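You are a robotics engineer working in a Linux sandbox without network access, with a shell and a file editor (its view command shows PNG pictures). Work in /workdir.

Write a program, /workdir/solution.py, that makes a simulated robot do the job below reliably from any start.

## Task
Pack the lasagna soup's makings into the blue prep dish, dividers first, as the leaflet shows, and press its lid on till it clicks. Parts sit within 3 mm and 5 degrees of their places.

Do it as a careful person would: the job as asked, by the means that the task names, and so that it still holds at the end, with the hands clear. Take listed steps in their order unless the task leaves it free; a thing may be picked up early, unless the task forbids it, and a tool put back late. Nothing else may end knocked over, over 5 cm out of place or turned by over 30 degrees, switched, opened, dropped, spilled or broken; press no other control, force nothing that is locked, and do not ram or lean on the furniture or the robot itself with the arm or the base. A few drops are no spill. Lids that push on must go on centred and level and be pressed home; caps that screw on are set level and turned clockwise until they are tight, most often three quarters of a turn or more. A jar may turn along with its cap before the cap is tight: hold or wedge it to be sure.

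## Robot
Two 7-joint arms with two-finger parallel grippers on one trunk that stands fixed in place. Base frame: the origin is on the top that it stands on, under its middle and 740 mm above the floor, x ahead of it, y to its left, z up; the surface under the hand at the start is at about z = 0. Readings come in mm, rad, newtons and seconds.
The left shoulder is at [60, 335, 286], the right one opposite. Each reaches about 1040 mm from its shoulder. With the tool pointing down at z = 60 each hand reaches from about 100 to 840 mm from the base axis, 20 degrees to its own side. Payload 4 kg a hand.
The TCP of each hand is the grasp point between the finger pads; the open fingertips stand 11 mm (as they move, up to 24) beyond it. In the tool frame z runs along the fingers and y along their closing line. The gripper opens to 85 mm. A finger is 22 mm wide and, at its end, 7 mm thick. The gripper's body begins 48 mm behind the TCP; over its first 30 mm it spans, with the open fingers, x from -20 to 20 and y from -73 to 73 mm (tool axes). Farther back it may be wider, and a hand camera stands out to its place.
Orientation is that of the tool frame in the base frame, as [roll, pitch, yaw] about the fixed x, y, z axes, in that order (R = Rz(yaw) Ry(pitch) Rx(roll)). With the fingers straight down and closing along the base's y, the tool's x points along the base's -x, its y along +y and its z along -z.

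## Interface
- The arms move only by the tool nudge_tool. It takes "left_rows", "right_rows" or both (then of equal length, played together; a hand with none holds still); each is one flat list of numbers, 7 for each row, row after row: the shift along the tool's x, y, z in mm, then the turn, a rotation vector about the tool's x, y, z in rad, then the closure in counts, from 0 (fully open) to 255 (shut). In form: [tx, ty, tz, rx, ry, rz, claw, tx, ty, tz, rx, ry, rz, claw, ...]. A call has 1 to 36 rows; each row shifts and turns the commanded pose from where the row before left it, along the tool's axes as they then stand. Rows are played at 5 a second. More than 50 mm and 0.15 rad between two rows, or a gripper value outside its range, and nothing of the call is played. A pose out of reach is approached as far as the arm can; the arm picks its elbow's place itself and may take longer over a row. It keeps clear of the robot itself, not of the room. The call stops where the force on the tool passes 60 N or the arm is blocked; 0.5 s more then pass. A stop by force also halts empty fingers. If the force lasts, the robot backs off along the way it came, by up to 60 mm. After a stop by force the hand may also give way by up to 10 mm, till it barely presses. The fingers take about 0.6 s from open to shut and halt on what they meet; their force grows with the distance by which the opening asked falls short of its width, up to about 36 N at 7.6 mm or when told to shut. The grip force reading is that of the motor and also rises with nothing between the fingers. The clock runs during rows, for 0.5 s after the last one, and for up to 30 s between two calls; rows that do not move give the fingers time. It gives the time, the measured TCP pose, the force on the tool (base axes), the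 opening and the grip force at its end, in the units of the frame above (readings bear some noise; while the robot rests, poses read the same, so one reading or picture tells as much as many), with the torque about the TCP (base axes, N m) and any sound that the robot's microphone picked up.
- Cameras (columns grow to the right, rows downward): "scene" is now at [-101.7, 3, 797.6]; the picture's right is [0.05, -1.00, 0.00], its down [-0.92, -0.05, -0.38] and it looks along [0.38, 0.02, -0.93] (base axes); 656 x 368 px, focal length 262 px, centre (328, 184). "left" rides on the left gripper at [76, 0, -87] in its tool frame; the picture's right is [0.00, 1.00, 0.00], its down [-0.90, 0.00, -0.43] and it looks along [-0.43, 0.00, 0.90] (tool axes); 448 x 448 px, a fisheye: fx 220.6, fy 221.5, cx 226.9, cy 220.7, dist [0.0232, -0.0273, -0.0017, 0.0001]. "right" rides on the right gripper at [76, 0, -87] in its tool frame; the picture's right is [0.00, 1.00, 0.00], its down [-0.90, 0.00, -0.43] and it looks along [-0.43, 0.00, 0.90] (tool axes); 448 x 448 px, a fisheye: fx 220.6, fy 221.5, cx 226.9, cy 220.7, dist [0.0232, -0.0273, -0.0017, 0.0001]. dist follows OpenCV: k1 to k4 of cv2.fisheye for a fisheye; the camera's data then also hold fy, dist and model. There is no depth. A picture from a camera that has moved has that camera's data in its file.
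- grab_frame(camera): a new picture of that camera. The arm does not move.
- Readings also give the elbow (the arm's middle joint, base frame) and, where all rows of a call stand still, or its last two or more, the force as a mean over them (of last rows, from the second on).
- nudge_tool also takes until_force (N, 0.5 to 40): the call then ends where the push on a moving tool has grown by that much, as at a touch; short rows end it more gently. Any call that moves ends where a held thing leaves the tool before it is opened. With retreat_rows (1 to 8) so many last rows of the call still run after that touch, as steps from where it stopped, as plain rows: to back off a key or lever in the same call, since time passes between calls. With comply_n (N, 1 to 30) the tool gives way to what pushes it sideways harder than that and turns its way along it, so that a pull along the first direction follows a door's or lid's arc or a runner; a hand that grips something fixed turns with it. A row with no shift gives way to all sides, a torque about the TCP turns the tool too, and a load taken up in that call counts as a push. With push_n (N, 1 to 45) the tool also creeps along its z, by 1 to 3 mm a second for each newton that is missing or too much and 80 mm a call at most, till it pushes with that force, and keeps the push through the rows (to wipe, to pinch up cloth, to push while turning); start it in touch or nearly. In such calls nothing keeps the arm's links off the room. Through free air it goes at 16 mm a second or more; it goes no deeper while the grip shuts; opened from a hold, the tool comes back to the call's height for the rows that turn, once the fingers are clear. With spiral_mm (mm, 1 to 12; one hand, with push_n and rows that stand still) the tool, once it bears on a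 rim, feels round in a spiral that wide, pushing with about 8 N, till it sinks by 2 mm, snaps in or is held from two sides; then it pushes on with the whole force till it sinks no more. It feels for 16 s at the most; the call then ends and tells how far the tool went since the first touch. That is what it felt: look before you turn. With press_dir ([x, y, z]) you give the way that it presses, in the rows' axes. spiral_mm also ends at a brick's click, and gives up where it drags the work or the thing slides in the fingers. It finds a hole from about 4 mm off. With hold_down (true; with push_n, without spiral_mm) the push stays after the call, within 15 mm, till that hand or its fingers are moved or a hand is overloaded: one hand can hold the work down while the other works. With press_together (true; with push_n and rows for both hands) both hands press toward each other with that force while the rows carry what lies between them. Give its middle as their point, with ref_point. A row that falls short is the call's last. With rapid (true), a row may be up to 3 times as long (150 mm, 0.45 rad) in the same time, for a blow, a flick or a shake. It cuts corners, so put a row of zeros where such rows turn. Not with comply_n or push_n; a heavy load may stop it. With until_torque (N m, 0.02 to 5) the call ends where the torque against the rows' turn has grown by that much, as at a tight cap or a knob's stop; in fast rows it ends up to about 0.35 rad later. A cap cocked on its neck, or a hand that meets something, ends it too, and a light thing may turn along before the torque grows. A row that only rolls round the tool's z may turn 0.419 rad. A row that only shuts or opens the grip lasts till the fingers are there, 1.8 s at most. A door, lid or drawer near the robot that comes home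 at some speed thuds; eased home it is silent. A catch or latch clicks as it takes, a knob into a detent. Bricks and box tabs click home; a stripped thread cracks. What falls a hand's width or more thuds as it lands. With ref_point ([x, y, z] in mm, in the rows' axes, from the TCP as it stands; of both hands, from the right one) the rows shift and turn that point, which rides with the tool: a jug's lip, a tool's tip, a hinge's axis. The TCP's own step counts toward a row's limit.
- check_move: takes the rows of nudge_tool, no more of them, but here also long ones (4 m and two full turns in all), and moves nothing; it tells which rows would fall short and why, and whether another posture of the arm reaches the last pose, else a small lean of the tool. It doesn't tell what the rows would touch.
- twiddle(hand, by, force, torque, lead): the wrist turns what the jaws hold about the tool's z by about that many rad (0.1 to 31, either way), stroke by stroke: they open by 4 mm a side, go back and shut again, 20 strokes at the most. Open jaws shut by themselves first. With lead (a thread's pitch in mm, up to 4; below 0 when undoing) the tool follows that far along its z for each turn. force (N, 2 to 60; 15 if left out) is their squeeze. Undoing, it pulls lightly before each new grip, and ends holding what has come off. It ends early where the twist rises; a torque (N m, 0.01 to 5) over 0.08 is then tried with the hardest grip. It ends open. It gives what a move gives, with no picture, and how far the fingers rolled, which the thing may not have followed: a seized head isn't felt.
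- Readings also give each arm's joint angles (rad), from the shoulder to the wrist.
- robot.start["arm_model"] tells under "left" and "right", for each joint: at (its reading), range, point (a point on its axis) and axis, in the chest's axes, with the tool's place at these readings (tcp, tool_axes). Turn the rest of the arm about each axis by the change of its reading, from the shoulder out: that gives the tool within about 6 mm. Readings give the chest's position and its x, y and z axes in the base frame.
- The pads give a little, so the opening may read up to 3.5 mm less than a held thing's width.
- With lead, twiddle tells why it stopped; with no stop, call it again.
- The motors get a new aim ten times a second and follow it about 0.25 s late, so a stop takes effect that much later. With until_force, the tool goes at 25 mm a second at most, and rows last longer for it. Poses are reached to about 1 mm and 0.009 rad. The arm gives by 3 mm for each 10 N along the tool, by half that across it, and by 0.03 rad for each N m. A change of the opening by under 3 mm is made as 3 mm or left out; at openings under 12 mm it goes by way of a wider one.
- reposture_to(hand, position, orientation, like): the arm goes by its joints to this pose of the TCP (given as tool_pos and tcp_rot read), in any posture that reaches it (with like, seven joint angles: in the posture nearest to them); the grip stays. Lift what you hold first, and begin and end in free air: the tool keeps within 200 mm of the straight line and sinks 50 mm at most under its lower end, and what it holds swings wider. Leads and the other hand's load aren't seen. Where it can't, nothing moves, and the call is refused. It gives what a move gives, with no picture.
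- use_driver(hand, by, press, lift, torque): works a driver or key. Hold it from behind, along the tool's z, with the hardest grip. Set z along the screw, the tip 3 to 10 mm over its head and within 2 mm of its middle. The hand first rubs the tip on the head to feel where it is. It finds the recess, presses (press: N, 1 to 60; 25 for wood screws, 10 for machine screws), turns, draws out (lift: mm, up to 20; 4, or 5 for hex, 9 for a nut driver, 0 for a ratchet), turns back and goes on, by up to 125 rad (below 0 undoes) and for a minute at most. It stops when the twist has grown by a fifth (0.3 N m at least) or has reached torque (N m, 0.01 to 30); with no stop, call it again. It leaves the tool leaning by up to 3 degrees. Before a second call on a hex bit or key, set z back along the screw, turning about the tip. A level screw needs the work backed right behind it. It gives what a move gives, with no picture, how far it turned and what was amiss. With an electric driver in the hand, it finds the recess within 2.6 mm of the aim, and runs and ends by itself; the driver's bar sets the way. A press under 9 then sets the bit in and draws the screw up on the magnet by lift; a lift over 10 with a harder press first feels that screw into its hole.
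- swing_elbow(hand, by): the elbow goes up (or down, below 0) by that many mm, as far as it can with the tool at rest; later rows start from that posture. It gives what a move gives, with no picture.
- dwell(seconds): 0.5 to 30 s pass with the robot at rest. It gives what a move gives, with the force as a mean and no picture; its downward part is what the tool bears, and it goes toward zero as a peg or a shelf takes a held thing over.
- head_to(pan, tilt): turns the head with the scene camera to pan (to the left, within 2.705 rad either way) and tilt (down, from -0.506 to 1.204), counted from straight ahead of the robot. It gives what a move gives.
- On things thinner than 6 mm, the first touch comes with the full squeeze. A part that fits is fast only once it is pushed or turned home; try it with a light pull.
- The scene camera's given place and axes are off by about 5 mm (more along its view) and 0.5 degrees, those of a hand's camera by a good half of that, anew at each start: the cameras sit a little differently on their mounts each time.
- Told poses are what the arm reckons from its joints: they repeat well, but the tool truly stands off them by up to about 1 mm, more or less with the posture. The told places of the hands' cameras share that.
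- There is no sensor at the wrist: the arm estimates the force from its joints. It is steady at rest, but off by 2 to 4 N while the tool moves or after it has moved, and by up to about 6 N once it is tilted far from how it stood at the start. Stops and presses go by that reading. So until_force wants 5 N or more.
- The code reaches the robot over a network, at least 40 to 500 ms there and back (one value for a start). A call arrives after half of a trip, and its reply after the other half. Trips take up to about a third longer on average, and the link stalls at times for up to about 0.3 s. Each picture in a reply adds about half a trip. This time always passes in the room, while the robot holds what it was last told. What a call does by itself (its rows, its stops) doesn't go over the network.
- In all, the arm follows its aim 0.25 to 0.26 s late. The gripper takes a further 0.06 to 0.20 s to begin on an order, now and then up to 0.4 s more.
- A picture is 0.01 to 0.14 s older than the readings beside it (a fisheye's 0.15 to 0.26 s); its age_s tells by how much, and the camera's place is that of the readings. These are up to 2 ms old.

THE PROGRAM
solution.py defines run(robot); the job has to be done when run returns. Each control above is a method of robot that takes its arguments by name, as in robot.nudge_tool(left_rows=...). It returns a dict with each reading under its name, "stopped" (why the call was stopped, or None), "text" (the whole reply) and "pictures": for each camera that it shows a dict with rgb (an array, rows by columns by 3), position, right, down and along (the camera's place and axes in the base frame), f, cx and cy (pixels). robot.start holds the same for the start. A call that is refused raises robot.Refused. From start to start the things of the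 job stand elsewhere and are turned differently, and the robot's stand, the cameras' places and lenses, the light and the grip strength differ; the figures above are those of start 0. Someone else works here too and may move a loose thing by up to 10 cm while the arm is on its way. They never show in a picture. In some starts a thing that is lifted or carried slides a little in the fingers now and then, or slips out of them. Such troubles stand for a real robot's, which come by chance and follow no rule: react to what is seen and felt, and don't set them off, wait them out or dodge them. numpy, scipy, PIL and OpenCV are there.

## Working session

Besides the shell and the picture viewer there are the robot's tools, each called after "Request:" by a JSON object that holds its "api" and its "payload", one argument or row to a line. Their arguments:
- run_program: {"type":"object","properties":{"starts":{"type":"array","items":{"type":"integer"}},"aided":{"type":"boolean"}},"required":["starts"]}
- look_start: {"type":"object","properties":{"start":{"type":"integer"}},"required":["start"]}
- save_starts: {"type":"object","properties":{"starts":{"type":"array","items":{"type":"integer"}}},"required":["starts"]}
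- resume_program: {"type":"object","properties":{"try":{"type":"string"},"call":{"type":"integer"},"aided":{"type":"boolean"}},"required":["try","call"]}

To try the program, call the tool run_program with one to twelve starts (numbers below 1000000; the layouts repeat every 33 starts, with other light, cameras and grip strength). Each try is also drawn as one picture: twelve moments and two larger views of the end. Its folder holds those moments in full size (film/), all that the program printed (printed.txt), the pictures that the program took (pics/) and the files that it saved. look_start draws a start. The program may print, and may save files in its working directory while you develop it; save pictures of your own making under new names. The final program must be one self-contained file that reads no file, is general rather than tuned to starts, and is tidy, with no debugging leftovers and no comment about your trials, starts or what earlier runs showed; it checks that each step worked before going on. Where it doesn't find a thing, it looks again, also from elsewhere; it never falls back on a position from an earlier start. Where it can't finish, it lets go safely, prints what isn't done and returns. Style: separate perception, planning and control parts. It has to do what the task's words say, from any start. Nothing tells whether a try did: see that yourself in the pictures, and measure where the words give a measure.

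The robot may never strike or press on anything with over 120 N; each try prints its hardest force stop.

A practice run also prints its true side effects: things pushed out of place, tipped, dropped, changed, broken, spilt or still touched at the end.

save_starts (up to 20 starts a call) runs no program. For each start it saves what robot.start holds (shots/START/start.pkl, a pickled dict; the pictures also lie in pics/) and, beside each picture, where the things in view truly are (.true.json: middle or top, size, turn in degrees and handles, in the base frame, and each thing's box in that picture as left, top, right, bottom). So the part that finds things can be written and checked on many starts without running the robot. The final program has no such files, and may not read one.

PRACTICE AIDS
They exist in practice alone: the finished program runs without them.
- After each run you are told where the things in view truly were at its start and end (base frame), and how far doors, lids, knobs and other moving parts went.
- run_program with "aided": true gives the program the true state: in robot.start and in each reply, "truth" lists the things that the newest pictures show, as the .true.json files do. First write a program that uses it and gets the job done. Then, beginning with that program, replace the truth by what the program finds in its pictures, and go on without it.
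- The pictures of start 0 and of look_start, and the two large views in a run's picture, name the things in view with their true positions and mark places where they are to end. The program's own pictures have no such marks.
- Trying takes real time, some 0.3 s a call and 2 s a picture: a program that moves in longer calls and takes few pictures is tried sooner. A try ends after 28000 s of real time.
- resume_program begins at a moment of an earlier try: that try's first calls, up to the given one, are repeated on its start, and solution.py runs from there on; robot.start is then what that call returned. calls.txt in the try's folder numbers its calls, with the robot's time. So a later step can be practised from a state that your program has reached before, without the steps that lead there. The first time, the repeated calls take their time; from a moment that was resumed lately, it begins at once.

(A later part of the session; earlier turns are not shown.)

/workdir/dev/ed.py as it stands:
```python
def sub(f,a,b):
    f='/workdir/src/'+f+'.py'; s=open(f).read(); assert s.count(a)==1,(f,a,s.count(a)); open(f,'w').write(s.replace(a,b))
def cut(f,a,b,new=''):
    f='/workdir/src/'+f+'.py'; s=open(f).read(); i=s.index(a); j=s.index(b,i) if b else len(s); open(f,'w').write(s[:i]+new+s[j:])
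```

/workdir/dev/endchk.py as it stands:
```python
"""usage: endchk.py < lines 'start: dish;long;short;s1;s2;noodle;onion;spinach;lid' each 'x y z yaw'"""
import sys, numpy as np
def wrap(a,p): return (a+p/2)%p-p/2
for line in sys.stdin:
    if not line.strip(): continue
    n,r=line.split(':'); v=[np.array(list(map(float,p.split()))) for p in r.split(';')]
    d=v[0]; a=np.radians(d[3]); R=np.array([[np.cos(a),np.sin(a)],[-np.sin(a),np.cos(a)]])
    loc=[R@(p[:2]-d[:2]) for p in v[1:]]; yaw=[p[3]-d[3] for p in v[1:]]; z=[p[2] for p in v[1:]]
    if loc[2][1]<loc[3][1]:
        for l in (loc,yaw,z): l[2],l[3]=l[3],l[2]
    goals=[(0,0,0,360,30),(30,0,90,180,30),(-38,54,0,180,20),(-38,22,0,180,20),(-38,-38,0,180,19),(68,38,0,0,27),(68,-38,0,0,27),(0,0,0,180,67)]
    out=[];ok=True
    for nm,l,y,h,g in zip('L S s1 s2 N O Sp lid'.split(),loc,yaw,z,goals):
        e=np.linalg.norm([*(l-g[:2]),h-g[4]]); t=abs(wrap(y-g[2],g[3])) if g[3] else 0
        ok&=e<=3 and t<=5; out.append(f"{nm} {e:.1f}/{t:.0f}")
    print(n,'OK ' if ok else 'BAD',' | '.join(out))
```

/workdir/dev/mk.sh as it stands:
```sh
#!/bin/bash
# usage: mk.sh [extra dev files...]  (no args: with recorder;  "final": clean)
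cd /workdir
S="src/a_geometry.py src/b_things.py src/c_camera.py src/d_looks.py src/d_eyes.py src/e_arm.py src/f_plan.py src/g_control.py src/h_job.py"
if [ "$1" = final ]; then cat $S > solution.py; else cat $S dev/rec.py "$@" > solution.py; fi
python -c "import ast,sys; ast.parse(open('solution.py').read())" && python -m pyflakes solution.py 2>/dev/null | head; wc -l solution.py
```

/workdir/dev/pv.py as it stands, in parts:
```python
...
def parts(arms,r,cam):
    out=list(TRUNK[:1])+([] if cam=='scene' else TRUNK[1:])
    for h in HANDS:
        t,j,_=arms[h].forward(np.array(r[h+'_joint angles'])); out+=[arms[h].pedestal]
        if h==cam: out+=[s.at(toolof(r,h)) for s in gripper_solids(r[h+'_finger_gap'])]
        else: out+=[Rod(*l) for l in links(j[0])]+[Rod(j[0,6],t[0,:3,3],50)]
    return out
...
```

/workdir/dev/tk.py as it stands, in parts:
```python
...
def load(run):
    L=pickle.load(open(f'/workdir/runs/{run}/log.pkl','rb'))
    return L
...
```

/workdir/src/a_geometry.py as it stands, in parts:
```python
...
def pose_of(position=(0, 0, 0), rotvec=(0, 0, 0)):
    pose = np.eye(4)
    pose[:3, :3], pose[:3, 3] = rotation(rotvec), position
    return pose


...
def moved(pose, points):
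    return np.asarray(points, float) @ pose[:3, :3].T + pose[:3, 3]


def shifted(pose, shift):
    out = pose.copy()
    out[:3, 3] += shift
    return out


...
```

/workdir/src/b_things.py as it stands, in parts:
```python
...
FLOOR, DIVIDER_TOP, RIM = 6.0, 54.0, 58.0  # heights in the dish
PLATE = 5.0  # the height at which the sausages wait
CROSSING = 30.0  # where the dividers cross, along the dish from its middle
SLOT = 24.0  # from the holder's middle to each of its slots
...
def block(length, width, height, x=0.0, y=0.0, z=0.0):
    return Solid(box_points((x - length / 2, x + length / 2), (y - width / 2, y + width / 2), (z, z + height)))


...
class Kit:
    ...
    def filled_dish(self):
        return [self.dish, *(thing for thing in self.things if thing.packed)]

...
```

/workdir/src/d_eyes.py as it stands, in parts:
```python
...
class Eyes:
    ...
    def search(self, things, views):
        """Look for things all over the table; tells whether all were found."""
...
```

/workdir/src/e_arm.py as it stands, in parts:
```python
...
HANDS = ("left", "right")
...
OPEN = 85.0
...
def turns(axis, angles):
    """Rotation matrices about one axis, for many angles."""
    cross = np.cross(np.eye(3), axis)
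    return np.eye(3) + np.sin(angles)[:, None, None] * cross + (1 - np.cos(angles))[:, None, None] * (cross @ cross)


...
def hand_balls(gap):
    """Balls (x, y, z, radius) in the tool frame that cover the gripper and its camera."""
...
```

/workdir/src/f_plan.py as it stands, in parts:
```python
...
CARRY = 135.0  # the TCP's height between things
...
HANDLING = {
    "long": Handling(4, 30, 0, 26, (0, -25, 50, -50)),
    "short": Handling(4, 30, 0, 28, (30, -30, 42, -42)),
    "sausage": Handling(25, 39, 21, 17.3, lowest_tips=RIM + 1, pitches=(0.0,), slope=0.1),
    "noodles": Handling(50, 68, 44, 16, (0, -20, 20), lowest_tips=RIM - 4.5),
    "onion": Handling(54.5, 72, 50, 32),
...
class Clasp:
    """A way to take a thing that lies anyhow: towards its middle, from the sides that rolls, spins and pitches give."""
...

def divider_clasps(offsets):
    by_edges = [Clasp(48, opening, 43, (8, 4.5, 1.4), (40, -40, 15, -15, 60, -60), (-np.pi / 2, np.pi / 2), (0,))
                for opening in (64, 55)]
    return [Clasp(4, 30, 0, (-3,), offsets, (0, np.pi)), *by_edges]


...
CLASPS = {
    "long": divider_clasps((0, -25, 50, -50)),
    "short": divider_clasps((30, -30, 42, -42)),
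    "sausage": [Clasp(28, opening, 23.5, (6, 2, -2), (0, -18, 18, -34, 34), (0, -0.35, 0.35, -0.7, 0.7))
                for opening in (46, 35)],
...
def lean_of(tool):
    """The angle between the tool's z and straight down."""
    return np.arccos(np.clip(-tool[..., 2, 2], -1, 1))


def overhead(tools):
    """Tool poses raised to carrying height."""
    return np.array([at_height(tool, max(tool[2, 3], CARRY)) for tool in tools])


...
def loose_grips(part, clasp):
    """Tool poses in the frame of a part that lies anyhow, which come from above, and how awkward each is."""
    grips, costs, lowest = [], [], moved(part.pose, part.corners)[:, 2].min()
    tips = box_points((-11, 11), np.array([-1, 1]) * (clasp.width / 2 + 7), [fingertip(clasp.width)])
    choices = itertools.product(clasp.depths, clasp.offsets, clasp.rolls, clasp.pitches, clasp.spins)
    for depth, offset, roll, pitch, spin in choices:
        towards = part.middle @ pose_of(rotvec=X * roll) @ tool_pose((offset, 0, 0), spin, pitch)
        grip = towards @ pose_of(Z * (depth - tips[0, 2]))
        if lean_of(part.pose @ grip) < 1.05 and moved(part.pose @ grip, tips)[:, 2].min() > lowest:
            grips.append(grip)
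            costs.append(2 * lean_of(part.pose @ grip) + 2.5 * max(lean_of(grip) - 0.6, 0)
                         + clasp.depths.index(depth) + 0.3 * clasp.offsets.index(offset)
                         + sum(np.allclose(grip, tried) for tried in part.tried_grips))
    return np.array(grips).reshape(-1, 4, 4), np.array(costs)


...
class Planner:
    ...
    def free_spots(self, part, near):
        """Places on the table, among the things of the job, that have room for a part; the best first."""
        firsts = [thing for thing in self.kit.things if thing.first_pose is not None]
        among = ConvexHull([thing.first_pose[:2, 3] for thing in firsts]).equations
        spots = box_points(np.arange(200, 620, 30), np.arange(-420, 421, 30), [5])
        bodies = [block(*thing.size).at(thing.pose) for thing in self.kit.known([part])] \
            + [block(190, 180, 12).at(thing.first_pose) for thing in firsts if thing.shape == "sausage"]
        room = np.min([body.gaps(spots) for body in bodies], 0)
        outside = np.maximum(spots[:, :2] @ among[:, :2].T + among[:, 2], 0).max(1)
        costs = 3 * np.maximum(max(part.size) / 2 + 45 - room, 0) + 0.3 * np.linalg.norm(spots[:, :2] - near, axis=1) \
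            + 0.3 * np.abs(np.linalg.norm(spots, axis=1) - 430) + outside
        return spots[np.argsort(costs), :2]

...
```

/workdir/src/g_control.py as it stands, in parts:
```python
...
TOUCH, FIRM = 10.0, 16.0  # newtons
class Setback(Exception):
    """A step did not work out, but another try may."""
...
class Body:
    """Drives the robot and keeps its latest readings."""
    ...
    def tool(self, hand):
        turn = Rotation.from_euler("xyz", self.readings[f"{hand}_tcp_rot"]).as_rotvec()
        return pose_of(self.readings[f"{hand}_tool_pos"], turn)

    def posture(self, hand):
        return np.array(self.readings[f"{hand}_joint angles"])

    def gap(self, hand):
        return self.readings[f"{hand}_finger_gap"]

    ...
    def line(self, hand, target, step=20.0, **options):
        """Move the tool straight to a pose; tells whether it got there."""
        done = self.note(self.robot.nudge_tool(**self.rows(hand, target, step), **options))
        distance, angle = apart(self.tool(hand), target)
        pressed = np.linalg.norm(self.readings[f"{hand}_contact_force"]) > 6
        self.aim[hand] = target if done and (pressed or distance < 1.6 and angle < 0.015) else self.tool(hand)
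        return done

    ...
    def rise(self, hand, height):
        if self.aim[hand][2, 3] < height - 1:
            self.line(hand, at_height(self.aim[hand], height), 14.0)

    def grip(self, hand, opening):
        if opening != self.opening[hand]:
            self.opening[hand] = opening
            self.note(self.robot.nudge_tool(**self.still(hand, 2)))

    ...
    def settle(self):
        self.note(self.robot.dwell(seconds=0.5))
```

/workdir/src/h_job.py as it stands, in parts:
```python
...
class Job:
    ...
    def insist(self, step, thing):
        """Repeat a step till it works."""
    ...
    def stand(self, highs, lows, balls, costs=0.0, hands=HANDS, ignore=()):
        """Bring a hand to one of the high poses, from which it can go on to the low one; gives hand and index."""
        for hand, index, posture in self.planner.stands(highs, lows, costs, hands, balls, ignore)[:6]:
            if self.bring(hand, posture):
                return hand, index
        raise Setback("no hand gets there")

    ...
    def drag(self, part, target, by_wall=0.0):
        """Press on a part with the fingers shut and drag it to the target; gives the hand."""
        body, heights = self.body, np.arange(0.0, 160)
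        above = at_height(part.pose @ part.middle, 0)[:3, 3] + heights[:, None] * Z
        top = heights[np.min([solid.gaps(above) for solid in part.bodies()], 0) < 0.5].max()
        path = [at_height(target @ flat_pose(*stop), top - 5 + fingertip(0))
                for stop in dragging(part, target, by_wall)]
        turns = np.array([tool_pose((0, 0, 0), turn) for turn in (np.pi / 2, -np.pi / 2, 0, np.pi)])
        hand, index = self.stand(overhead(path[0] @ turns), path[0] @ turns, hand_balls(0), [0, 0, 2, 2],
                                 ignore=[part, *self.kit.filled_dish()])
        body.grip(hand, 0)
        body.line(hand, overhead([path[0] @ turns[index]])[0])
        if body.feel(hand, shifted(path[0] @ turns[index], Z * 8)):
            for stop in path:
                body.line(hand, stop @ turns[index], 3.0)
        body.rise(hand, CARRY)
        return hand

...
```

Request:
{"api": "run_program", "payload": {
  "starts": [495,497,498,501,503,504,506,507,509,510,512,513],
  "aided": false
}}

```text
start 495: the program ran to its end; ended at 702 s after 392 calls; force stops 0; side effects: none; picture: runs/058_start495/film.png
truly, at the start (base frame, mm): prep dish middle [432.0, -75.0, 29.0], turned -76.0 degrees; long divider middle [186.0, -227.0, 30.0], turned -100.0 degrees; short divider middle [138.0, -219.0, 30.0], turned -100.0 degrees; browned sausage middle [441.0, 355.0, 19.0], turned -52.0 degrees; browned sausage middle [482.0, 384.0, 19.0], turned -57.0 degrees; lasagna noodle bundle middle [269.0, 196.0, 13.0], turned -39.0 degrees; onion tub middle [205.0, 11.0, 21.0], turned 68.0 degrees; spinach tub middle [500.0, 192.0, 21.0], turned 180.0 degrees; dish lid middle [501.0, -392.0, 17.0], turned -34.0 degrees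; leaflet middle [700.0, 17.0, 133.0], turned -94.0 degrees; divider holder middle [162.0, -223.0, 10.0], turned -100.0 degrees
truly, at the end (base frame, mm): prep dish middle [434.0, -78.0, 29.0], turned -76.0 degrees; long divider middle [434.0, -78.0, 30.0], turned -76.0 degrees; short divider middle [441.0, -107.0, 30.0], turned 14.0 degrees; browned sausage middle [477.0, -28.0, 20.0], turned -77.0 degrees; browned sausage middle [446.0, -36.0, 20.0], turned -76.0 degrees; lasagna noodle bundle middle [387.0, -49.0, 19.0], turned -77.0 degrees; onion tub middle [487.0, -135.0, 27.0], turned 7.0 degrees; spinach tub middle [413.0, -152.0, 27.0], turned -152.0 degrees; dish lid middle [434.0, -78.0, 67.0], turned -76.0 degrees; leaflet middle [700.0, 17.0, 133.0], turned -94.0 degrees; divider holder middle [162.0, -223.0, 10.0], turned -100.0 degrees
first sausage: the left arm was stopped on its way
first sausage: the first sausage stays beside its place
All is packed and the lid is on.

start 497: the program ran to its end; ended at 408 s after 238 calls; force stops 0; side effects: none; picture: runs/058_start497/film.png
truly, at the start (base frame, mm): prep dish middle [332.0, 135.0, 29.0], turned 3.0 degrees; long divider middle [231.0, -149.0, 30.0], turned -80.0 degrees; short divider middle [183.0, -157.0, 30.0], turned -80.0 degrees; browned sausage middle [467.0, 461.0, 19.0], turned -87.0 degrees; browned sausage middle [517.0, 461.0, 19.0], turned -92.0 degrees; lasagna noodle bundle middle [250.0, 445.0, 13.0], turned -48.0 degrees; onion tub middle [362.0, 325.0, 21.0], turned 37.0 degrees; spinach tub middle [480.0, 278.0, 21.0], turned 145.0 degrees; dish lid middle [557.0, -257.0, 17.0], turned -167.0 degrees; oblong plate middle [492.0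, 461.0, 6.0], turned -90.0 degrees; divider holder middle [207.0, -153.0, 10.0], turned -80.0 degrees; leaflet middle [671.0, 101.0, 133.0], turned -81.0 degrees
truly, at the end (base frame, mm): prep dish middle [334.0, 135.0, 29.0], turned 3.0 degrees; long divider middle [334.0, 135.0, 30.0], turned 3.0 degrees; short divider middle [364.0, 136.0, 30.0], turned -87.0 degrees; browned sausage middle [296.0, 155.0, 20.0], turned -178.0 degrees; browned sausage middle [295.0, 187.0, 20.0], turned -177.0 degrees; lasagna noodle bundle middle [299.0, 95.0, 19.0], turned 3.0 degrees; onion tub middle [401.0, 175.0, 27.0], turned -6.0 degrees; spinach tub middle [403.0, 100.0, 27.0], turned 103.0 degrees; dish lid middle [334.0, 135.0, 67.0], turned -177.0 degrees; leaflet middle [671.0, 101.0, 133.0], turned -81.0 degrees; divider holder middle [207.0, -153.0, 10.0], turned -80.0 degrees; oblong plate middle [492.0, 461.0, 6.0], turned -90.0 degrees
All is packed and the lid is on.

start 498: the program ran to its end; ended at 504 s after 298 calls; force stops 0; side effects: none; picture: runs/058_start498/film.png
truly, at the start (base frame, mm): prep dish middle [398.0, 46.0, 29.0], turned -84.0 degrees; long divider middle [192.0, -186.0, 30.0], turned -120.0 degrees; short divider middle [150.0, -162.0, 30.0], turned -120.0 degrees; browned sausage middle [470.0, 367.0, 19.0], turned -79.0 degrees; browned sausage middle [519.0, 374.0, 19.0], turned -84.0 degrees; lasagna noodle bundle middle [310.0, 255.0, 13.0], turned 180.0 degrees; onion tub middle [168.0, 342.0, 21.0], turned 55.0 degrees; spinach tub middle [246.0, -8.0, 21.0], turned 153.0 degrees; dish lid middle [469.0, -362.0, 17.0], turned -172.0 degrees; leaflet middle [673.0, 30.0, 133.0], turned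 -82.0 degrees; oblong plate middle [494.0, 370.0, 6.0], turned -82.0 degrees; divider holder middle [171.0, -174.0, 10.0], turned -120.0 degrees
truly, at the end (base frame, mm): prep dish middle [399.0, 44.0, 29.0], turned -84.0 degrees; long divider middle [399.0, 44.0, 30.0], turned -84.0 degrees; short divider middle [403.0, 14.0, 30.0], turned -174.0 degrees; browned sausage middle [449.0, 88.0, 20.0], turned -84.0 degrees; browned sausage middle [417.0, 83.0, 20.0], turned -84.0 degrees; lasagna noodle bundle middle [358.0, 77.0, 19.0], turned 95.0 degrees; onion tub middle [445.0, -20.0, 27.0], turned 107.0 degrees; spinach tub middle [369.0, -28.0, 27.0], turned -140.0 degrees; dish lid middle [399.0, 44.0, 67.0], turned -84.0 degrees; leaflet middle [673.0, 30.0, 133.0], turned -82.0 degrees; divider holder middle [171.0, -174.0, 10.0], turned -120.0 degrees; oblong plate middle [494.0, 370.0, 6.0], turned -82.0 degrees
first sausage: the left arm was stopped on its way
All is packed and the lid is on.

start 501: the program ran to its end; ended at 462 s after 249 calls; force stops 0; side effects: none; picture: runs/058_start501/film.png
truly, at the start (base frame, mm): prep dish middle [405.0, 32.0, 29.0], turned 103.0 degrees; long divider middle [228.0, -247.0, 30.0], turned -120.0 degrees; short divider middle [186.0, -223.0, 30.0], turned -120.0 degrees; browned sausage middle [514.0, 395.0, 19.0], turned -110.0 degrees; browned sausage middle [560.0, 375.0, 19.0], turned -115.0 degrees; lasagna noodle bundle middle [342.0, 293.0, 13.0], turned 49.0 degrees; onion tub middle [518.0, 209.0, 21.0], turned -107.0 degrees; spinach tub middle [234.0, 65.0, 21.0], turned -143.0 degrees; dish lid middle [428.0, -381.0, 17.0], turned 77.0 degrees; leaflet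 middle [673.0, 47.0, 133.0], turned -88.0 degrees; divider holder middle [207.0, -235.0, 10.0], turned -120.0 degrees; oblong plate middle [537.0, 385.0, 6.0], turned -113.0 degrees
truly, at the end (base frame, mm): prep dish middle [404.0, 32.0, 29.0], turned 104.0 degrees; long divider middle [405.0, 32.0, 30.0], turned 104.0 degrees; short divider middle [397.0, 62.0, 30.0], turned -166.0 degrees; browned sausage middle [360.0, -18.0, 20.0], turned 104.0 degrees; browned sausage middle [391.0, -10.0, 20.0], turned 103.0 degrees; lasagna noodle bundle middle [451.0, 4.0, 19.0], turned -75.0 degrees; onion tub middle [350.0, 90.0, 27.0], turned -80.0 degrees; spinach tub middle [424.0, 108.0, 27.0], turned -144.0 degrees; dish lid middle [404.0, 32.0, 67.0], turned 103.0 degrees; leaflet middle [673.0, 47.0, 133.0], turned -88.0 degrees; divider holder middle [207.0, -235.0, 10.0], turned -120.0 degrees; oblong plate middle [537.0, 385.0, 6.0], turned -113.0 degrees
All is packed and the lid is on.

start 503: the program ran to its end; ended at 400 s after 224 calls; force stops 0; side effects: none; picture: runs/058_start503/film.png
truly, at the start (base frame, mm): prep dish middle [334.0, -17.0, 29.0], turned 108.0 degrees; long divider middle [196.0, -303.0, 30.0], turned -80.0 degrees; short divider middle [149.0, -312.0, 30.0], turned -80.0 degrees; browned sausage middle [439.0, 292.0, 19.0], turned -103.0 degrees; browned sausage middle [487.0, 278.0, 19.0], turned -108.0 degrees; lasagna noodle bundle middle [180.0, 289.0, 13.0], turned 115.0 degrees; onion tub middle [154.0, 85.0, 21.0], turned -17.0 degrees; spinach tub middle [285.0, 206.0, 21.0], turned -144.0 degrees; dish lid middle [418.0, -444.0, 17.0], turned -175.0 degrees; leaflet middle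 [615.0, -83.0, 133.0], turned -83.0 degrees; oblong plate middle [463.0, 285.0, 6.0], turned -106.0 degrees; divider holder middle [172.0, -307.0, 10.0], turned -80.0 degrees
truly, at the end (base frame, mm): prep dish middle [338.0, -17.0, 29.0], turned 107.0 degrees; long divider middle [338.0, -17.0, 30.0], turned 107.0 degrees; short divider middle [329.0, 11.0, 30.0], turned -163.0 degrees; browned sausage middle [328.0, -61.0, 20.0], turned -73.0 degrees; browned sausage middle [297.0, -70.0, 20.0], turned 107.0 degrees; lasagna noodle bundle middle [386.0, -43.0, 19.0], turned 108.0 degrees; onion tub middle [281.0, 37.0, 27.0], turned -15.0 degrees; spinach tub middle [354.0, 60.0, 27.0], turned 158.0 degrees; dish lid middle [338.0, -17.0, 67.0], turned -73.0 degrees; leaflet middle [615.0, -83.0, 133.0], turned -83.0 degrees; oblong plate middle [463.0, 285.0, 6.0], turned -106.0 degrees; divider holder middle [172.0, -307.0, 10.0], turned -80.0 degrees
All is packed and the lid is on.

start 504: the program ran to its end; ended at 356 s after 228 calls; force stops 0; side effects: none; picture: runs/058_start504/film.png
truly, at the start (base frame, mm): prep dish middle [271.0, 12.0, 29.0], turned -100.0 degrees; long divider middle [257.0, -256.0, 30.0], turned -56.0 degrees; short divider middle [218.0, -283.0, 30.0], turned -56.0 degrees; browned sausage middle [434.0, 303.0, 19.0], turned -96.0 degrees; browned sausage middle [484.0, 295.0, 19.0], turned -101.0 degrees; lasagna noodle bundle middle [304.0, 469.0, 13.0], turned -141.0 degrees; onion tub middle [189.0, 337.0, 21.0], turned 178.0 degrees; spinach tub middle [486.0, 60.0, 21.0], turned -29.0 degrees; dish lid middle [555.0, -292.0, 17.0], turned -65.0 degrees; oblong plate middle [459.0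, 299.0, 6.0], turned -99.0 degrees; leaflet middle [679.0, 79.0, 133.0], turned -90.0 degrees; divider holder middle [238.0, -269.0, 10.0], turned -56.0 degrees
truly, at the end (base frame, mm): prep dish middle [270.0, 10.0, 29.0], turned -100.0 degrees; long divider middle [270.0, 10.0, 30.0], turned -100.0 degrees; short divider middle [265.0, -20.0, 30.0], turned -10.0 degrees; browned sausage middle [298.0, 44.0, 20.0], turned -100.0 degrees; browned sausage middle [330.0, 38.0, 20.0], turned -99.0 degrees; lasagna noodle bundle middle [240.0, 53.0, 19.0], turned 80.0 degrees; onion tub middle [296.0, -62.0, 27.0], turned -176.0 degrees; spinach tub middle [221.0, -49.0, 27.0], turned 36.0 degrees; dish lid middle [270.0, 10.0, 67.0], turned -100.0 degrees; divider holder middle [238.0, -269.0, 10.0], turned -56.0 degrees; oblong plate middle [459.0, 299.0, 6.0], turned -99.0 degrees; leaflet middle [679.0, 79.0, 133.0], turned -90.0 degrees
All is packed and the lid is on.

start 506: the program ran to its end; ended at 519 s after 292 calls; force stops 0; side effects: none; picture: runs/058_start506/film.png
truly, at the start (base frame, mm): prep dish middle [189.0, -36.0, 29.0], turned 78.0 degrees; long divider middle [203.0, -306.0, 30.0], turned -100.0 degrees; short divider middle [155.0, -298.0, 30.0], turned -100.0 degrees; browned sausage middle [365.0, 374.0, 19.0], turned -111.0 degrees; browned sausage middle [410.0, 354.0, 19.0], turned -116.0 degrees; lasagna noodle bundle middle [146.0, 143.0, 13.0], turned -176.0 degrees; onion tub middle [240.0, 297.0, 21.0], turned 104.0 degrees; spinach tub middle [291.0, 195.0, 21.0], turned 164.0 degrees; dish lid middle [369.0, -348.0, 17.0], turned 98.0 degrees; leaflet middle [627.0, -49.0, 133.0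], turned -92.0 degrees; oblong plate middle [387.0, 364.0, 6.0], turned -114.0 degrees; divider holder middle [179.0, -302.0, 10.0], turned -100.0 degrees
truly, at the end (base frame, mm): prep dish middle [189.0, -36.0, 29.0], turned 77.0 degrees; long divider middle [189.0, -37.0, 30.0], turned 77.0 degrees; short divider middle [196.0, -7.0, 30.0], turned 167.0 degrees; browned sausage middle [157.0, -69.0, 20.0], turned 75.0 degrees; browned sausage middle [127.0, -62.0, 20.0], turned 77.0 degrees; lasagna noodle bundle middle [218.0, -81.0, 19.0], turned -103.0 degrees; onion tub middle [166.0, 38.0, 27.0], turned 166.0 degrees; spinach tub middle [241.0, 22.0, 27.0], turned 154.0 degrees; dish lid middle [189.0, -36.0, 67.0], turned -102.0 degrees; divider holder middle [179.0, -302.0, 10.0], turned -100.0 degrees; leaflet middle [627.0, -49.0, 133.0], turned -92.0 degrees
second sausage: the left arm was stopped on its way
second sausage: the left arm was stopped on its way
All is packed and the lid is on.

start 507: the program ran to its end; ended at 488 s after 255 calls; force stops 0; side effects: none; picture: runs/058_start507/film.png
truly, at the start (base frame, mm): prep dish middle [147.0, 74.0, 29.0], turned -87.0 degrees; long divider middle [251.0, -328.0, 30.0], turned -117.0 degrees; short divider middle [209.0, -306.0, 30.0], turned -117.0 degrees; browned sausage middle [438.0, 357.0, 19.0], turned -121.0 degrees; browned sausage middle [480.0, 329.0, 19.0], turned -126.0 degrees; lasagna noodle bundle middle [147.0, 428.0, 13.0], turned 163.0 degrees; onion tub middle [382.0, 76.0, 21.0], turned -4.0 degrees; spinach tub middle [245.0, 259.0, 21.0], turned 109.0 degrees; dish lid middle [481.0, -363.0, 17.0], turned 9.0 degrees; leaflet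 middle [614.0, 2.0, 133.0], turned -93.0 degrees; oblong plate middle [459.0, 343.0, 6.0], turned -124.0 degrees; divider holder middle [230.0, -317.0, 10.0], turned -117.0 degrees
truly, at the end (base frame, mm): prep dish middle [149.0, 73.0, 29.0], turned -87.0 degrees; long divider middle [149.0, 73.0, 30.0], turned -87.0 degrees; short divider middle [151.0, 43.0, 30.0], turned -177.0 degrees; browned sausage middle [169.0, 111.0, 20.0], turned 94.0 degrees; browned sausage middle [202.0, 114.0, 20.0], turned -87.0 degrees; lasagna noodle bundle middle [109.0, 108.0, 19.0], turned 93.0 degrees; onion tub middle [191.0, 6.0, 27.0], turned 44.0 degrees; spinach tub middle [115.0, 2.0, 27.0], turned 38.0 degrees; dish lid middle [149.0, 73.0, 67.0], turned 94.0 degrees; divider holder middle [230.0, -317.0, 10.0], turned -117.0 degrees
All is packed and the lid is on.

start 509: the program ran to its end; ended at 372 s after 226 calls; force stops 0; side effects: none; picture: runs/058_start509/film.png
truly, at the start (base frame, mm): prep dish middle [410.0, 166.0, 29.0], turned -87.0 degrees; long divider middle [291.0, -213.0, 30.0], turned -102.0 degrees; short divider middle [244.0, -203.0, 30.0], turned -102.0 degrees; browned sausage middle [448.0, 480.0, 19.0], turned -117.0 degrees; browned sausage middle [491.0, 455.0, 19.0], turned -122.0 degrees; lasagna noodle bundle middle [200.0, 402.0, 13.0], turned -2.0 degrees; onion tub middle [234.0, 19.0, 21.0], turned 128.0 degrees; spinach tub middle [190.0, 264.0, 21.0], turned 180.0 degrees; dish lid middle [574.0, -287.0, 17.0], turned 117.0 degrees; divider holder middle [268.0, -208.0, 10.0], turned -102.0 degrees; leaflet middle [632.0, 81.0, 133.0], turned -89.0 degrees; oblong plate middle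 [469.0, 467.0, 6.0], turned -120.0 degrees
truly, at the end (base frame, mm): prep dish middle [410.0, 166.0, 29.0], turned -87.0 degrees; long divider middle [410.0, 166.0, 30.0], turned -87.0 degrees; short divider middle [411.0, 136.0, 30.0], turned 3.0 degrees; browned sausage middle [462.0, 206.0, 20.0], turned -88.0 degrees; browned sausage middle [429.0, 205.0, 20.0], turned -88.0 degrees; lasagna noodle bundle middle [370.0, 201.0, 19.0], turned -87.0 degrees; onion tub middle [450.0, 99.0, 27.0], turned 176.0 degrees; spinach tub middle [374.0, 96.0, 27.0], turned 107.0 degrees; dish lid middle [410.0, 166.0, 67.0], turned 93.0 degrees; leaflet middle [632.0, 81.0, 133.0], turned -89.0 degrees; oblong plate middle [469.0, 467.0, 6.0], turned -120.0 degrees; divider holder middle [268.0, -208.0, 10.0], turned -102.0 degrees
All is packed and the lid is on.

start 510: the program ran to its end; ended at 553 s after 358 calls; force stops 0; side effects: none; picture: runs/058_start510/film.png
truly, at the start (base frame, mm): prep dish middle [357.0, 25.0, 29.0], turned -78.0 degrees; long divider middle [171.0, -109.0, 30.0], turned -121.0 degrees; short divider middle [130.0, -84.0, 30.0], turned -121.0 degrees; browned sausage middle [369.0, 343.0, 19.0], turned -101.0 degrees; browned sausage middle [417.0, 331.0, 19.0], turned -106.0 degrees; lasagna noodle bundle middle [178.0, 408.0, 13.0], turned 148.0 degrees; onion tub middle [234.0, 202.0, 21.0], turned 123.0 degrees; spinach tub middle [195.0, 107.0, 21.0], turned 52.0 degrees; dish lid middle [442.0, -287.0, 17.0], turned -88.0 degrees; leaflet middle [625.0, 142.0, 133.0], turned -94.0 degrees; oblong plate middle [393.0, 337.0, 6.0], turned -104.0 degrees
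truly, at the end (base frame, mm): prep dish middle [357.0, 24.0, 29.0], turned -78.0 degrees; long divider middle [357.0, 23.0, 30.0], turned -78.0 degrees; short divider middle [363.0, -6.0, 30.0], turned -168.0 degrees; browned sausage middle [403.0, 73.0, 20.0], turned -78.0 degrees; browned sausage middle [370.0, 66.0, 20.0], turned -78.0 degrees; lasagna noodle bundle middle [311.0, 52.0, 19.0], turned 102.0 degrees; onion tub middle [409.0, -34.0, 27.0], turned 60.0 degrees; spinach tub middle [334.0, -49.0, 27.0], turned 49.0 degrees; dish lid middle [357.0, 24.0, 67.0], turned -78.0 degrees; divider holder middle [150.0, -96.0, 10.0], turned -121.0 degrees; leaflet middle [625.0, 142.0, 133.0], turned -94.0 degrees; oblong plate middle [393.0, 337.0, 6.0], turned -104.0 degrees
first sausage: it is not in the fingers
first sausage: the left arm was stopped on its way
first sausage: the left arm was stopped on its way
All is packed and the lid is on.

start 512: the program ran to its end; ended at 434 s after 265 calls; force stops 0; side effects: none; picture: runs/058_start512/film.png
truly, at the start (base frame, mm): prep dish middle [359.0, 192.0, 29.0], turned -176.0 degrees; long divider middle [302.0, -218.0, 30.0], turned -113.0 degrees; short divider middle [257.0, -200.0, 30.0], turned -113.0 degrees; browned sausage middle [466.0, 425.0, 19.0], turned -85.0 degrees; browned sausage middle [516.0, 426.0, 19.0], turned -90.0 degrees; lasagna noodle bundle middle [302.0, 375.0, 13.0], turned -144.0 degrees; onion tub middle [299.0, 0.0, 21.0], turned -166.0 degrees; spinach tub middle [162.0, 296.0, 21.0], turned -77.0 degrees; dish lid middle [613.0, -193.0, 17.0], turned 169.0 degrees; leaflet middle [693.0, 153.0, 133.0], turned -93.0 degrees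; divider holder middle [279.0, -209.0, 10.0], turned -113.0 degrees; oblong plate middle [491.0, 425.0, 6.0], turned -88.0 degrees
truly, at the end (base frame, mm): prep dish middle [358.0, 192.0, 29.0], turned -176.0 degrees; long divider middle [358.0, 191.0, 30.0], turned -176.0 degrees; short divider middle [328.0, 189.0, 30.0], turned -86.0 degrees; browned sausage middle [397.0, 172.0, 20.0], turned -176.0 degrees; browned sausage middle [399.0, 140.0, 20.0], turned -176.0 degrees; lasagna noodle bundle middle [395.0, 233.0, 19.0], turned -176.0 degrees; onion tub middle [293.0, 149.0, 27.0], turned -178.0 degrees; spinach tub middle [288.0, 225.0, 27.0], turned -31.0 degrees; dish lid middle [358.0, 192.0, 67.0], turned -176.0 degrees; oblong plate middle [491.0, 425.0, 6.0], turned -88.0 degrees; leaflet middle [693.0, 153.0, 133.0], turned -93.0 degrees; divider holder middle [279.0, -209.0, 10.0], turned -113.0 degrees
All is packed and the lid is on.

start 513: the program ran to its end; ended at 250 s after 145 calls; force stops 0; side effects: none; picture: runs/058_start513/film.png
truly, at the start (base frame, mm): prep dish middle [439.0, -88.0, 29.0], turned 99.0 degrees; long divider middle [297.0, -260.0, 30.0], turned -83.0 degrees; short divider middle [250.0, -265.0, 30.0], turned -83.0 degrees; browned sausage middle [452.0, 286.0, 19.0], turned -85.0 degrees; browned sausage middle [502.0, 288.0, 19.0], turned -90.0 degrees; lasagna noodle bundle middle [222.0, 131.0, 13.0], turned 20.0 degrees; onion tub middle [325.0, 293.0, 21.0], turned 159.0 degrees; spinach tub middle [464.0, 127.0, 21.0], turned -74.0 degrees; dish lid middle [510.0, -450.0, 17.0], turned 169.0 degrees; leaflet middle [671.0, 54.0, 133.0], turned -90.0 degrees;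 oblong plate middle [477.0, 287.0, 6.0], turned -88.0 degrees; divider holder middle [274.0, -262.0, 10.0], turned -83.0 degrees
truly, at the end (base frame, mm): prep dish middle [439.0, -88.0, 29.0], turned 99.0 degrees; long divider middle [276.0, -266.0, 22.0], turned -83.0 degrees; short divider middle [247.0, -265.0, 30.0], turned -84.0 degrees; lasagna noodle bundle middle [222.0, 131.0, 13.0], turned 20.0 degrees; spinach tub middle [464.0, 127.0, 21.0], turned -74.0 degrees; dish lid middle [510.0, -450.0, 17.0], turned 169.0 degrees; divider holder middle [273.0, -262.0, 10.0], turned -84.0 degrees
long divider: it is not in the fingers
long divider: no hand gets there
long divider: no hand gets there
long divider: no hand gets there
long divider: no hand gets there
long divider: no hand gets there
long divider: no hand gets there
long divider: no hand gets there
long divider: no hand gets there
long divider: no hand gets there
Not finished: too many setbacks with the long divider. Not in place: long divider, short divider, first sausage, second sausage, noodle bundle, onion tub, spinach tub, lid.
```

```bash
cd /workdir; python dev/endchk.py <<'E'
495: 434 -78 29 -76;434 -78 30 -76;441 -107 30 14;477 -28 20 -77;446 -36 20 -76;387 -49 19 -77;487 -135 27 7;413 -152 27 -152;434 -78 67 -76
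497: 334 135 29 3;334 135 30 3;364 136 30 -87;296 155 20 -178;295 187 20 -177;299 95 19 3;401 175 27 -6;403 100 27 103;334 135 67 -177
498: 399 44 29 -84;399 44 30 -84;403 14 30 -174;449 88 20 -84;417 83 20 -84;358 77 19 95;445 -20 27 107;369 -28 27 -140;399 44 67 -84
501: 404 32 29 104;405 32 30 104;397 62 30 -166;360 -18 20 104;391 -10 20 103;451 4 19 -75;350 90 27 -80;424 108 27 -144;404 32 67 103
503: 338 -17 29 107;338 -17 30 107;329 11 30 -163;328 -61 20 -73;297 -70 20 107;386 -43 19 108;281 37 27 -15;354 60 27 158;338 -17 67 -73
504: 270 10 29 -100;270 10 30 -100;265 -20 30 -10;298 44 20 -100;330 38 20 -99;240 53 19 80;296 -62 27 -176;221 -49 27 36;270 10 67 -100
506: 189 -36 29 77;189 -37 30 77;196 -7 30 167;157 -69 20 75;127 -62 20 77;218 -81 19 -103;166 38 27 166;241 22 27 154;189 -36 67 -102
507: 149 73 29 -87;149 73 30 -87;151 43 30 -177;169 111 20 94;202 114 20 -87;109 108 19 93;191 6 27 44;115 2 27 38;149 73 67 94
509: 410 166 29 -87;410 166 30 -87;411 136 30 3;462 206 20 -88;429 205 20 -88;370 201 19 -87;450 99 27 176;374 96 27 107;410 166 67 93
510: 357 24 29 -78;357 23 30 -78;363 -6 30 -168;403 73 20 -78;370 66 20 -78;311 52 19 102;409 -34 27 60;334 -49 27 49;357 24 67 -78
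512: 358 192 29 -176;358 191 30 -176;328 189 30 -86;397 172 20 -176;399 140 20 -176;395 233 19 -176;293 149 27 -178;288 225 27 -31;358 192 67 -176
E
ls runs/058_start513/pics/*.png | xargs -n1 basename | tr '\n' ' ' | cut -c1-300; sed -n 14,50p runs/058_start513/calls.txt | awk '{printf "%s:%s:%s  ", $1,$2,substr($4,1,5)} END {print ""}'
python - <<'E'
import cv2, numpy as np, glob
fs=sorted(glob.glob('/workdir/runs/058_start513/pics/*.png'))[5:11]
ims=[]
for f in fs:
    im=cv2.imread(f); im=cv2.resize(im[40:300,94:354],(400,400)); cv2.putText(im,f.split('/')[-1],(5,18),0,0.6,(0,255,255),2); ims.append(im)
cv2.imwrite('/tmp/m513.png',np.vstack([np.hstack(ims[i:i+3]) for i in range(0,6,3)]))
E
```

```text
495 OK  L 0.0/0 | S 0.3/0 | s1 0.2/1 | s2 0.2/0 | N 1.6/1 | O 0.4/0 | Sp 1.3/0 | lid 0.0/0
497 OK  L 0.0/0 | S 0.6/0 | s1 1.8/0 | s2 1.1/1 | N 1.0/0 | O 1.9/0 | Sp 1.1/0 | lid 0.0/0
498 OK  L 0.0/0 | S 0.9/0 | s1 0.6/0 | s2 1.1/0 | N 1.1/1 | O 1.2/0 | Sp 0.8/0 | lid 0.0/0
501 OK  L 1.0/0 | S 0.9/0 | s1 0.8/0 | s2 0.9/1 | N 1.0/1 | O 1.4/0 | Sp 0.9/0 | lid 0.0/1
503 OK  L 0.0/0 | S 0.7/0 | s1 1.0/0 | s2 1.2/0 | N 0.9/1 | O 0.8/0 | Sp 1.0/0 | lid 0.0/0
504 OK  L 0.0/0 | S 0.5/0 | s1 0.2/1 | s2 0.5/0 | N 1.3/0 | O 1.6/0 | Sp 1.4/0 | lid 0.0/0
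506 OK  L 1.0/0 | S 0.3/0 | s1 1.4/0 | s2 2.2/2 | N 0.8/0 | O 1.5/0 | Sp 0.4/0 | lid 0.0/1
507 OK  L 0.0/0 | S 0.4/0 | s1 1.1/0 | s2 1.1/1 | N 1.0/0 | O 1.2/0 | Sp 1.2/0 | lid 0.0/1
509 OK  L 0.0/0 | S 0.6/0 | s1 0.8/1 | s2 1.0/1 | N 1.0/0 | O 1.9/0 | Sp 1.6/0 | lid 0.0/0
510 OK  L 1.0/0 | S 0.7/0 | s1 1.2/0 | s2 0.7/0 | N 1.6/0 | O 0.9/0 | Sp 1.4/0 | lid 0.0/0
512 OK  L 1.0/0 | S 0.9/0 | s1 1.0/0 | s2 0.8/0 | N 1.8/0 | O 0.4/0 | Sp 0.5/0 | lid 0.0/0
000_left.png 000_right.png 000_scene.png 005_scene.png 010_right.png 021_left.png 025_left.png 037_left.png 040_left.png 044_left.png 047_left.png 052_left.png 056_left.png 059_left.png 063_left.png 068_left.png 072_left.png 075_left.png 079_left.png 084_left.png 087_left.png 091_left.png 094_left.p
14:34.7:check  15:35.8:dwell  16:35.8:grab_  17:37.6:nudge  18:41.6:nudge  19:41.7:grab_  20:42.8:nudge  21:44.1:nudge  22:45.7:nudge  23:46.9:nudge  24:47.9:dwell  25:48.9:nudge  26:50.5:repos  27:52.1:nudge  28:53.1:dwell  29:53.2:grab_  30:55.3:repos  31:56.4:dwell  32:56.5:grab_  33:58.5:repos  34:59.6:dwell  35:59.6:grab_  36:62.0:repos  37:63.2:dwell  38:63.2:grab_  39:72.3:dwell  40:73.8:repos  41:74.8:dwell  42:74.8:grab_  43:77.1:repos  44:78.1:dwell  45:78.2:grab_  46:80.2:repos  47:81.3:dwell  48:81.3:grab_  49:83.6:repos  50:84.6:dwell  
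```

View /tmp/m513.png

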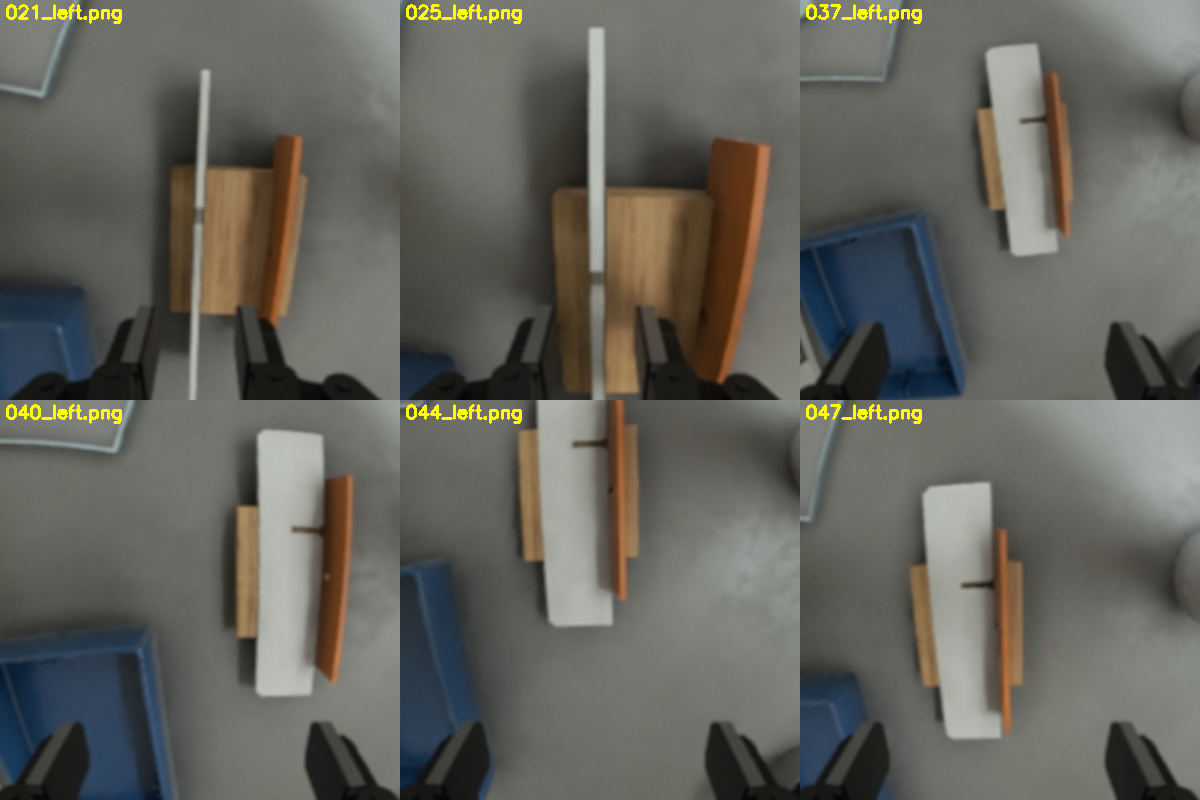

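Request:
{"api": "save_starts", "payload": {
  "starts": [513]
}}

```text
shots/513: start.pkl, pics/000_scene.true.json, pics/000_right.true.json, pics/000_left.true.json
```

```bash
cd /workdir/dev; python - <<'E'
from ed import *
sub('f_plan','''def divider_clasps(offsets):
    by_edges = [Clasp(48, opening, 43, (8, 4.5, 1.4), (40, -40, 15, -15, 60, -60), (-np.pi / 2, np.pi / 2), (0,))
                for opening in (64, 55)]
    return [Clasp(4, 30, 0, (-3,), offsets, (0, np.pi)), *by_edges]
''','''def divider_clasps(shape, ends=()):
    offsets, rolls = (40, -40, 15, -15, 60, -60, *ends), (-np.pi / 2, np.pi / 2)
    by_edges = [Clasp(48, opening, 43, (8, 4.5, 1.4), offsets, rolls, (0,)) for opening in (64, 55)]
    return [Clasp(4, 30, 0, (-3,), HANDLING[shape].offsets, (0, np.pi)), *by_edges]
''')
sub('f_plan','''    "long": divider_clasps((0, -25, 50, -50)),
    "short": divider_clasps((30, -30, 42, -42)),
''','''    "long": divider_clasps("long", ends=(78, -78, 92, -92)),
    "short": divider_clasps("short"),
''')
sub('f_plan','''    grips, costs, lowest = [], [], moved(part.pose, part.corners)[:, 2].min()
''','''    grips, costs = [], []
    lowest = min(moved(part.pose, part.corners)[:, 2].min(), PLATE_RIM if part.is_divider else np.inf)
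''')
sub('b_things','''PLATE = 5.0  # the height at which the sausages wait
''','''PLATE, PLATE_RIM = 5.0, 12.0  # the heights of the plate on which the sausages wait
''')
sub('f_plan','''block(190, 180, 12).at''','''block(190, 180, PLATE_RIM).at''')
sub('h_job','''        hand, index = self.stand(overhead(path[0] @ turns), path[0] @ turns, hand_balls(0), [0, 0, 2, 2],
                                 ignore=[part, *self.kit.filled_dish()])
        body.grip(hand, 0)
        body.line(hand, overhead([path[0] @ turns[index]])[0])
        if body.feel(hand, shifted(path[0] @ turns[index], Z * 8)):
''','''        nears = shifted(path[0], Z * 8) @ turns
        hand, index = self.stand(overhead(nears), nears, hand_balls(0), [0, 0, 2, 2],
                                 ignore=[part, *self.kit.filled_dish()])
        body.grip(hand, 0)
        body.line(hand, overhead(nears)[index])
        if body.feel(hand, nears[index]):
''')
E
cd ..; cat > dev/res.py <<'E'

# ---------------- resume shim: go on from a drop of the long divider
ORIG=pickle.load(open('/workdir/shots/513/start.pkl','rb'))
class Started:
    def __init__(s,robot): s._r=robot; s.now=robot.start; s.start=ORIG; s.Refused=robot.Refused
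    def __getattr__(s,n): return getattr(s._r,n)
_run2=run
def run(robot):
    S=Started(robot)
    def do(J):
        J.body.readings=S.now; J.body.aim={h:J.body.tool(h) for h in HANDS}; J.body.opening={h:min(J.body.gap(h),OPEN) for h in HANDS}
        J.eyes.search([t for t in J.kit.things if not t.is_divider],J.eyes.first_views)
        J.insist(J.inspect_dish,J.kit.dish)
        long=J.kit.parts[0]; long.lost=True; long.attempts=1
        J.insist(J.pack,long)
    Job.do=do
    _run2(S)
E
cat > dev/tell.py <<'E'

_feel=Body.feel
def feel(self,hand,target,force=TOUCH):
    n=len(REC.calls); r=_feel(self,hand,target,force)
    if len(REC.calls)-n>1 and force==TOUCH and REC.job.load is None: print('   feel',r,'calls',n+1,len(REC.calls),'short by',(target-self.tool(hand))[:3,3].round(1),'lean',round(float(lean_of(target)),2))
    return r
Body.feel=feel
_lift2=Job.lift
def lift2(self,load,height=CARRY):
    if height>CARRY: print('   grip',load.hand,load.grip[:3,3].round(),'open',load.fingers.opening,'w',load.fingers.width)
    _lift2(self,load,height)
Job.lift=lift2
E
dev/mk.sh dev/res.py dev/tell.py; awk 'length>120' src/*.py
```

```text
2393 solution.py
```

Request:
{"api": "resume_program", "payload": {
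  "try": "058_start513",
  "call": 25,
  "aided": true
}}

```text
start 513: the program ran to its end; ended at 147 s after 51 calls; force stops 0; side effects: none; picture: runs/060_start513/film.png
truly, at the start (base frame, mm): prep dish middle [439.0, -88.0, 29.0], turned 99.0 degrees; long divider middle [297.0, -260.0, 30.0], turned -83.0 degrees; short divider middle [250.0, -265.0, 30.0], turned -83.0 degrees; browned sausage middle [452.0, 286.0, 19.0], turned -85.0 degrees; browned sausage middle [502.0, 288.0, 19.0], turned -90.0 degrees; lasagna noodle bundle middle [222.0, 131.0, 13.0], turned 20.0 degrees; onion tub middle [325.0, 293.0, 21.0], turned 159.0 degrees; spinach tub middle [464.0, 127.0, 21.0], turned -74.0 degrees; dish lid middle [510.0, -450.0, 17.0], turned 169.0 degrees; leaflet middle [671.0, 54.0, 133.0], turned -90.0 degrees; oblong plate middle [477.0, 287.0, 6.0], turned -88.0 degrees; divider holder middle [274.0, -262.0, 10.0], turned -83.0 degrees
truly, at the end (base frame, mm): prep dish middle [439.0, -89.0, 29.0], turned 99.0 degrees; long divider middle [440.0, -90.0, 30.0], turned 99.0 degrees; short divider middle [247.0, -265.0, 30.0], turned -84.0 degrees; browned sausage middle [452.0, 286.0, 19.0], turned -85.0 degrees; browned sausage middle [502.0, 288.0, 19.0], turned -90.0 degrees; lasagna noodle bundle middle [222.0, 131.0, 13.0], turned 20.0 degrees; onion tub middle [325.0, 293.0, 21.0], turned 159.0 degrees; spinach tub middle [464.0, 127.0, 21.0], turned -74.0 degrees; dish lid middle [510.0, -450.0, 17.0], turned 169.0 degrees; leaflet middle [671.0, 54.0, 133.0], turned -90.0 degrees; divider holder middle [273.0, -262.0, 10.0], turned -84.0 degrees; oblong plate middle [477.0, 287.0, 6.0], turned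 -88.0 degrees
  > found long divider at [ 276. -267.   21.] tilt 90 (true [-0.  1.  1.] tilt 90) pic 4
  > rescue long divider at [ 276. -267.   21.] tilt 90 (true [-0.  1.  1.] tilt 90) call 16
   grip left [-92.  17.  24.] open 64 w 48
  > hand_over 1.6 call 22
All is packed and the lid is on.
TRUE long(-1.1,-0.8,0|0,0) shor(217.2,173.8,0|87,7) saus(406.3,-125.5,-1|-4,0) saus(406.3,-93.5,-1|-4,0) nood(289.2,217.9,-6|-79,0) onio(220.8,241.8,-6|0,0) spin(85.5,-114.5,-6|0,0) lid(-367.7,-13.7,-50|70,0)
cpu 12 pics 8
```

```bash
cd /workdir; cat > dev/drop2.py <<'E'

# ---- practice only: let go of things as they are lifted or early on their way
DROP=dict(long=1,short=1,sausage=.6,noodles=.6,onion=.6,spinach=.6,lid=.6)
_swing=Body.swing; _lift=Job.lift
ARMED=[None]; DONE=set(); RNG=[]
def letfall(b,hand,part,how):
    o=b.opening[hand]; b.grip(hand,min(b.gap(hand)+(40 if part.is_divider else 25),85)); b.settle(); b.rise(hand,CARRY); b.grip(hand,o); b.settle()
    print('  DROP',part.name,how,'call',len(REC.calls)); raise Setback('induced')
def lift(self,load,height=CARRY):
    if not RNG: RNG.append(np.random.default_rng(int(REC.start['pictures']['scene']['rgb'].sum())))
    part,r,b=load.part,RNG[0],self.body
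    if part.name not in DONE and height==CARRY:
        DONE.add(part.name)
        if r.random()<DROP[part.shape]:
            if r.random()<.6:
                h=b.aim[load.hand][2,3]+r.uniform(25,85); _lift(self,load,h)
                b.line(load.hand,b.aim[load.hand]@pose_of((r.uniform(-8,8),r.uniform(-12,12),0),(r.uniform(-.1,.1),r.uniform(-.2,.2),r.uniform(-.1,.1))))
                letfall(b,load.hand,part,f'lift {h:.0f}')
            _lift(self,load,height); ARMED[0]=part; return
    _lift(self,load,height)
Job.lift=lift
def swing(self,hand,posture):
    J=REC.job
    if ARMED[0] is not None and J.load and J.load.hand==hand:
        part,ARMED[0]=ARMED[0],None; f=RNG[0].uniform(.05,.55); q=self.posture(hand)
        _swing(self,hand,q+f*(posture-q)); letfall(self,hand,part,f'way {f:.2f}')
    return _swing(self,hand,posture)
Body.swing=swing
E
dev/mk.sh dev/drop2.py dev/tell.py
```

```text
2404 solution.py
```

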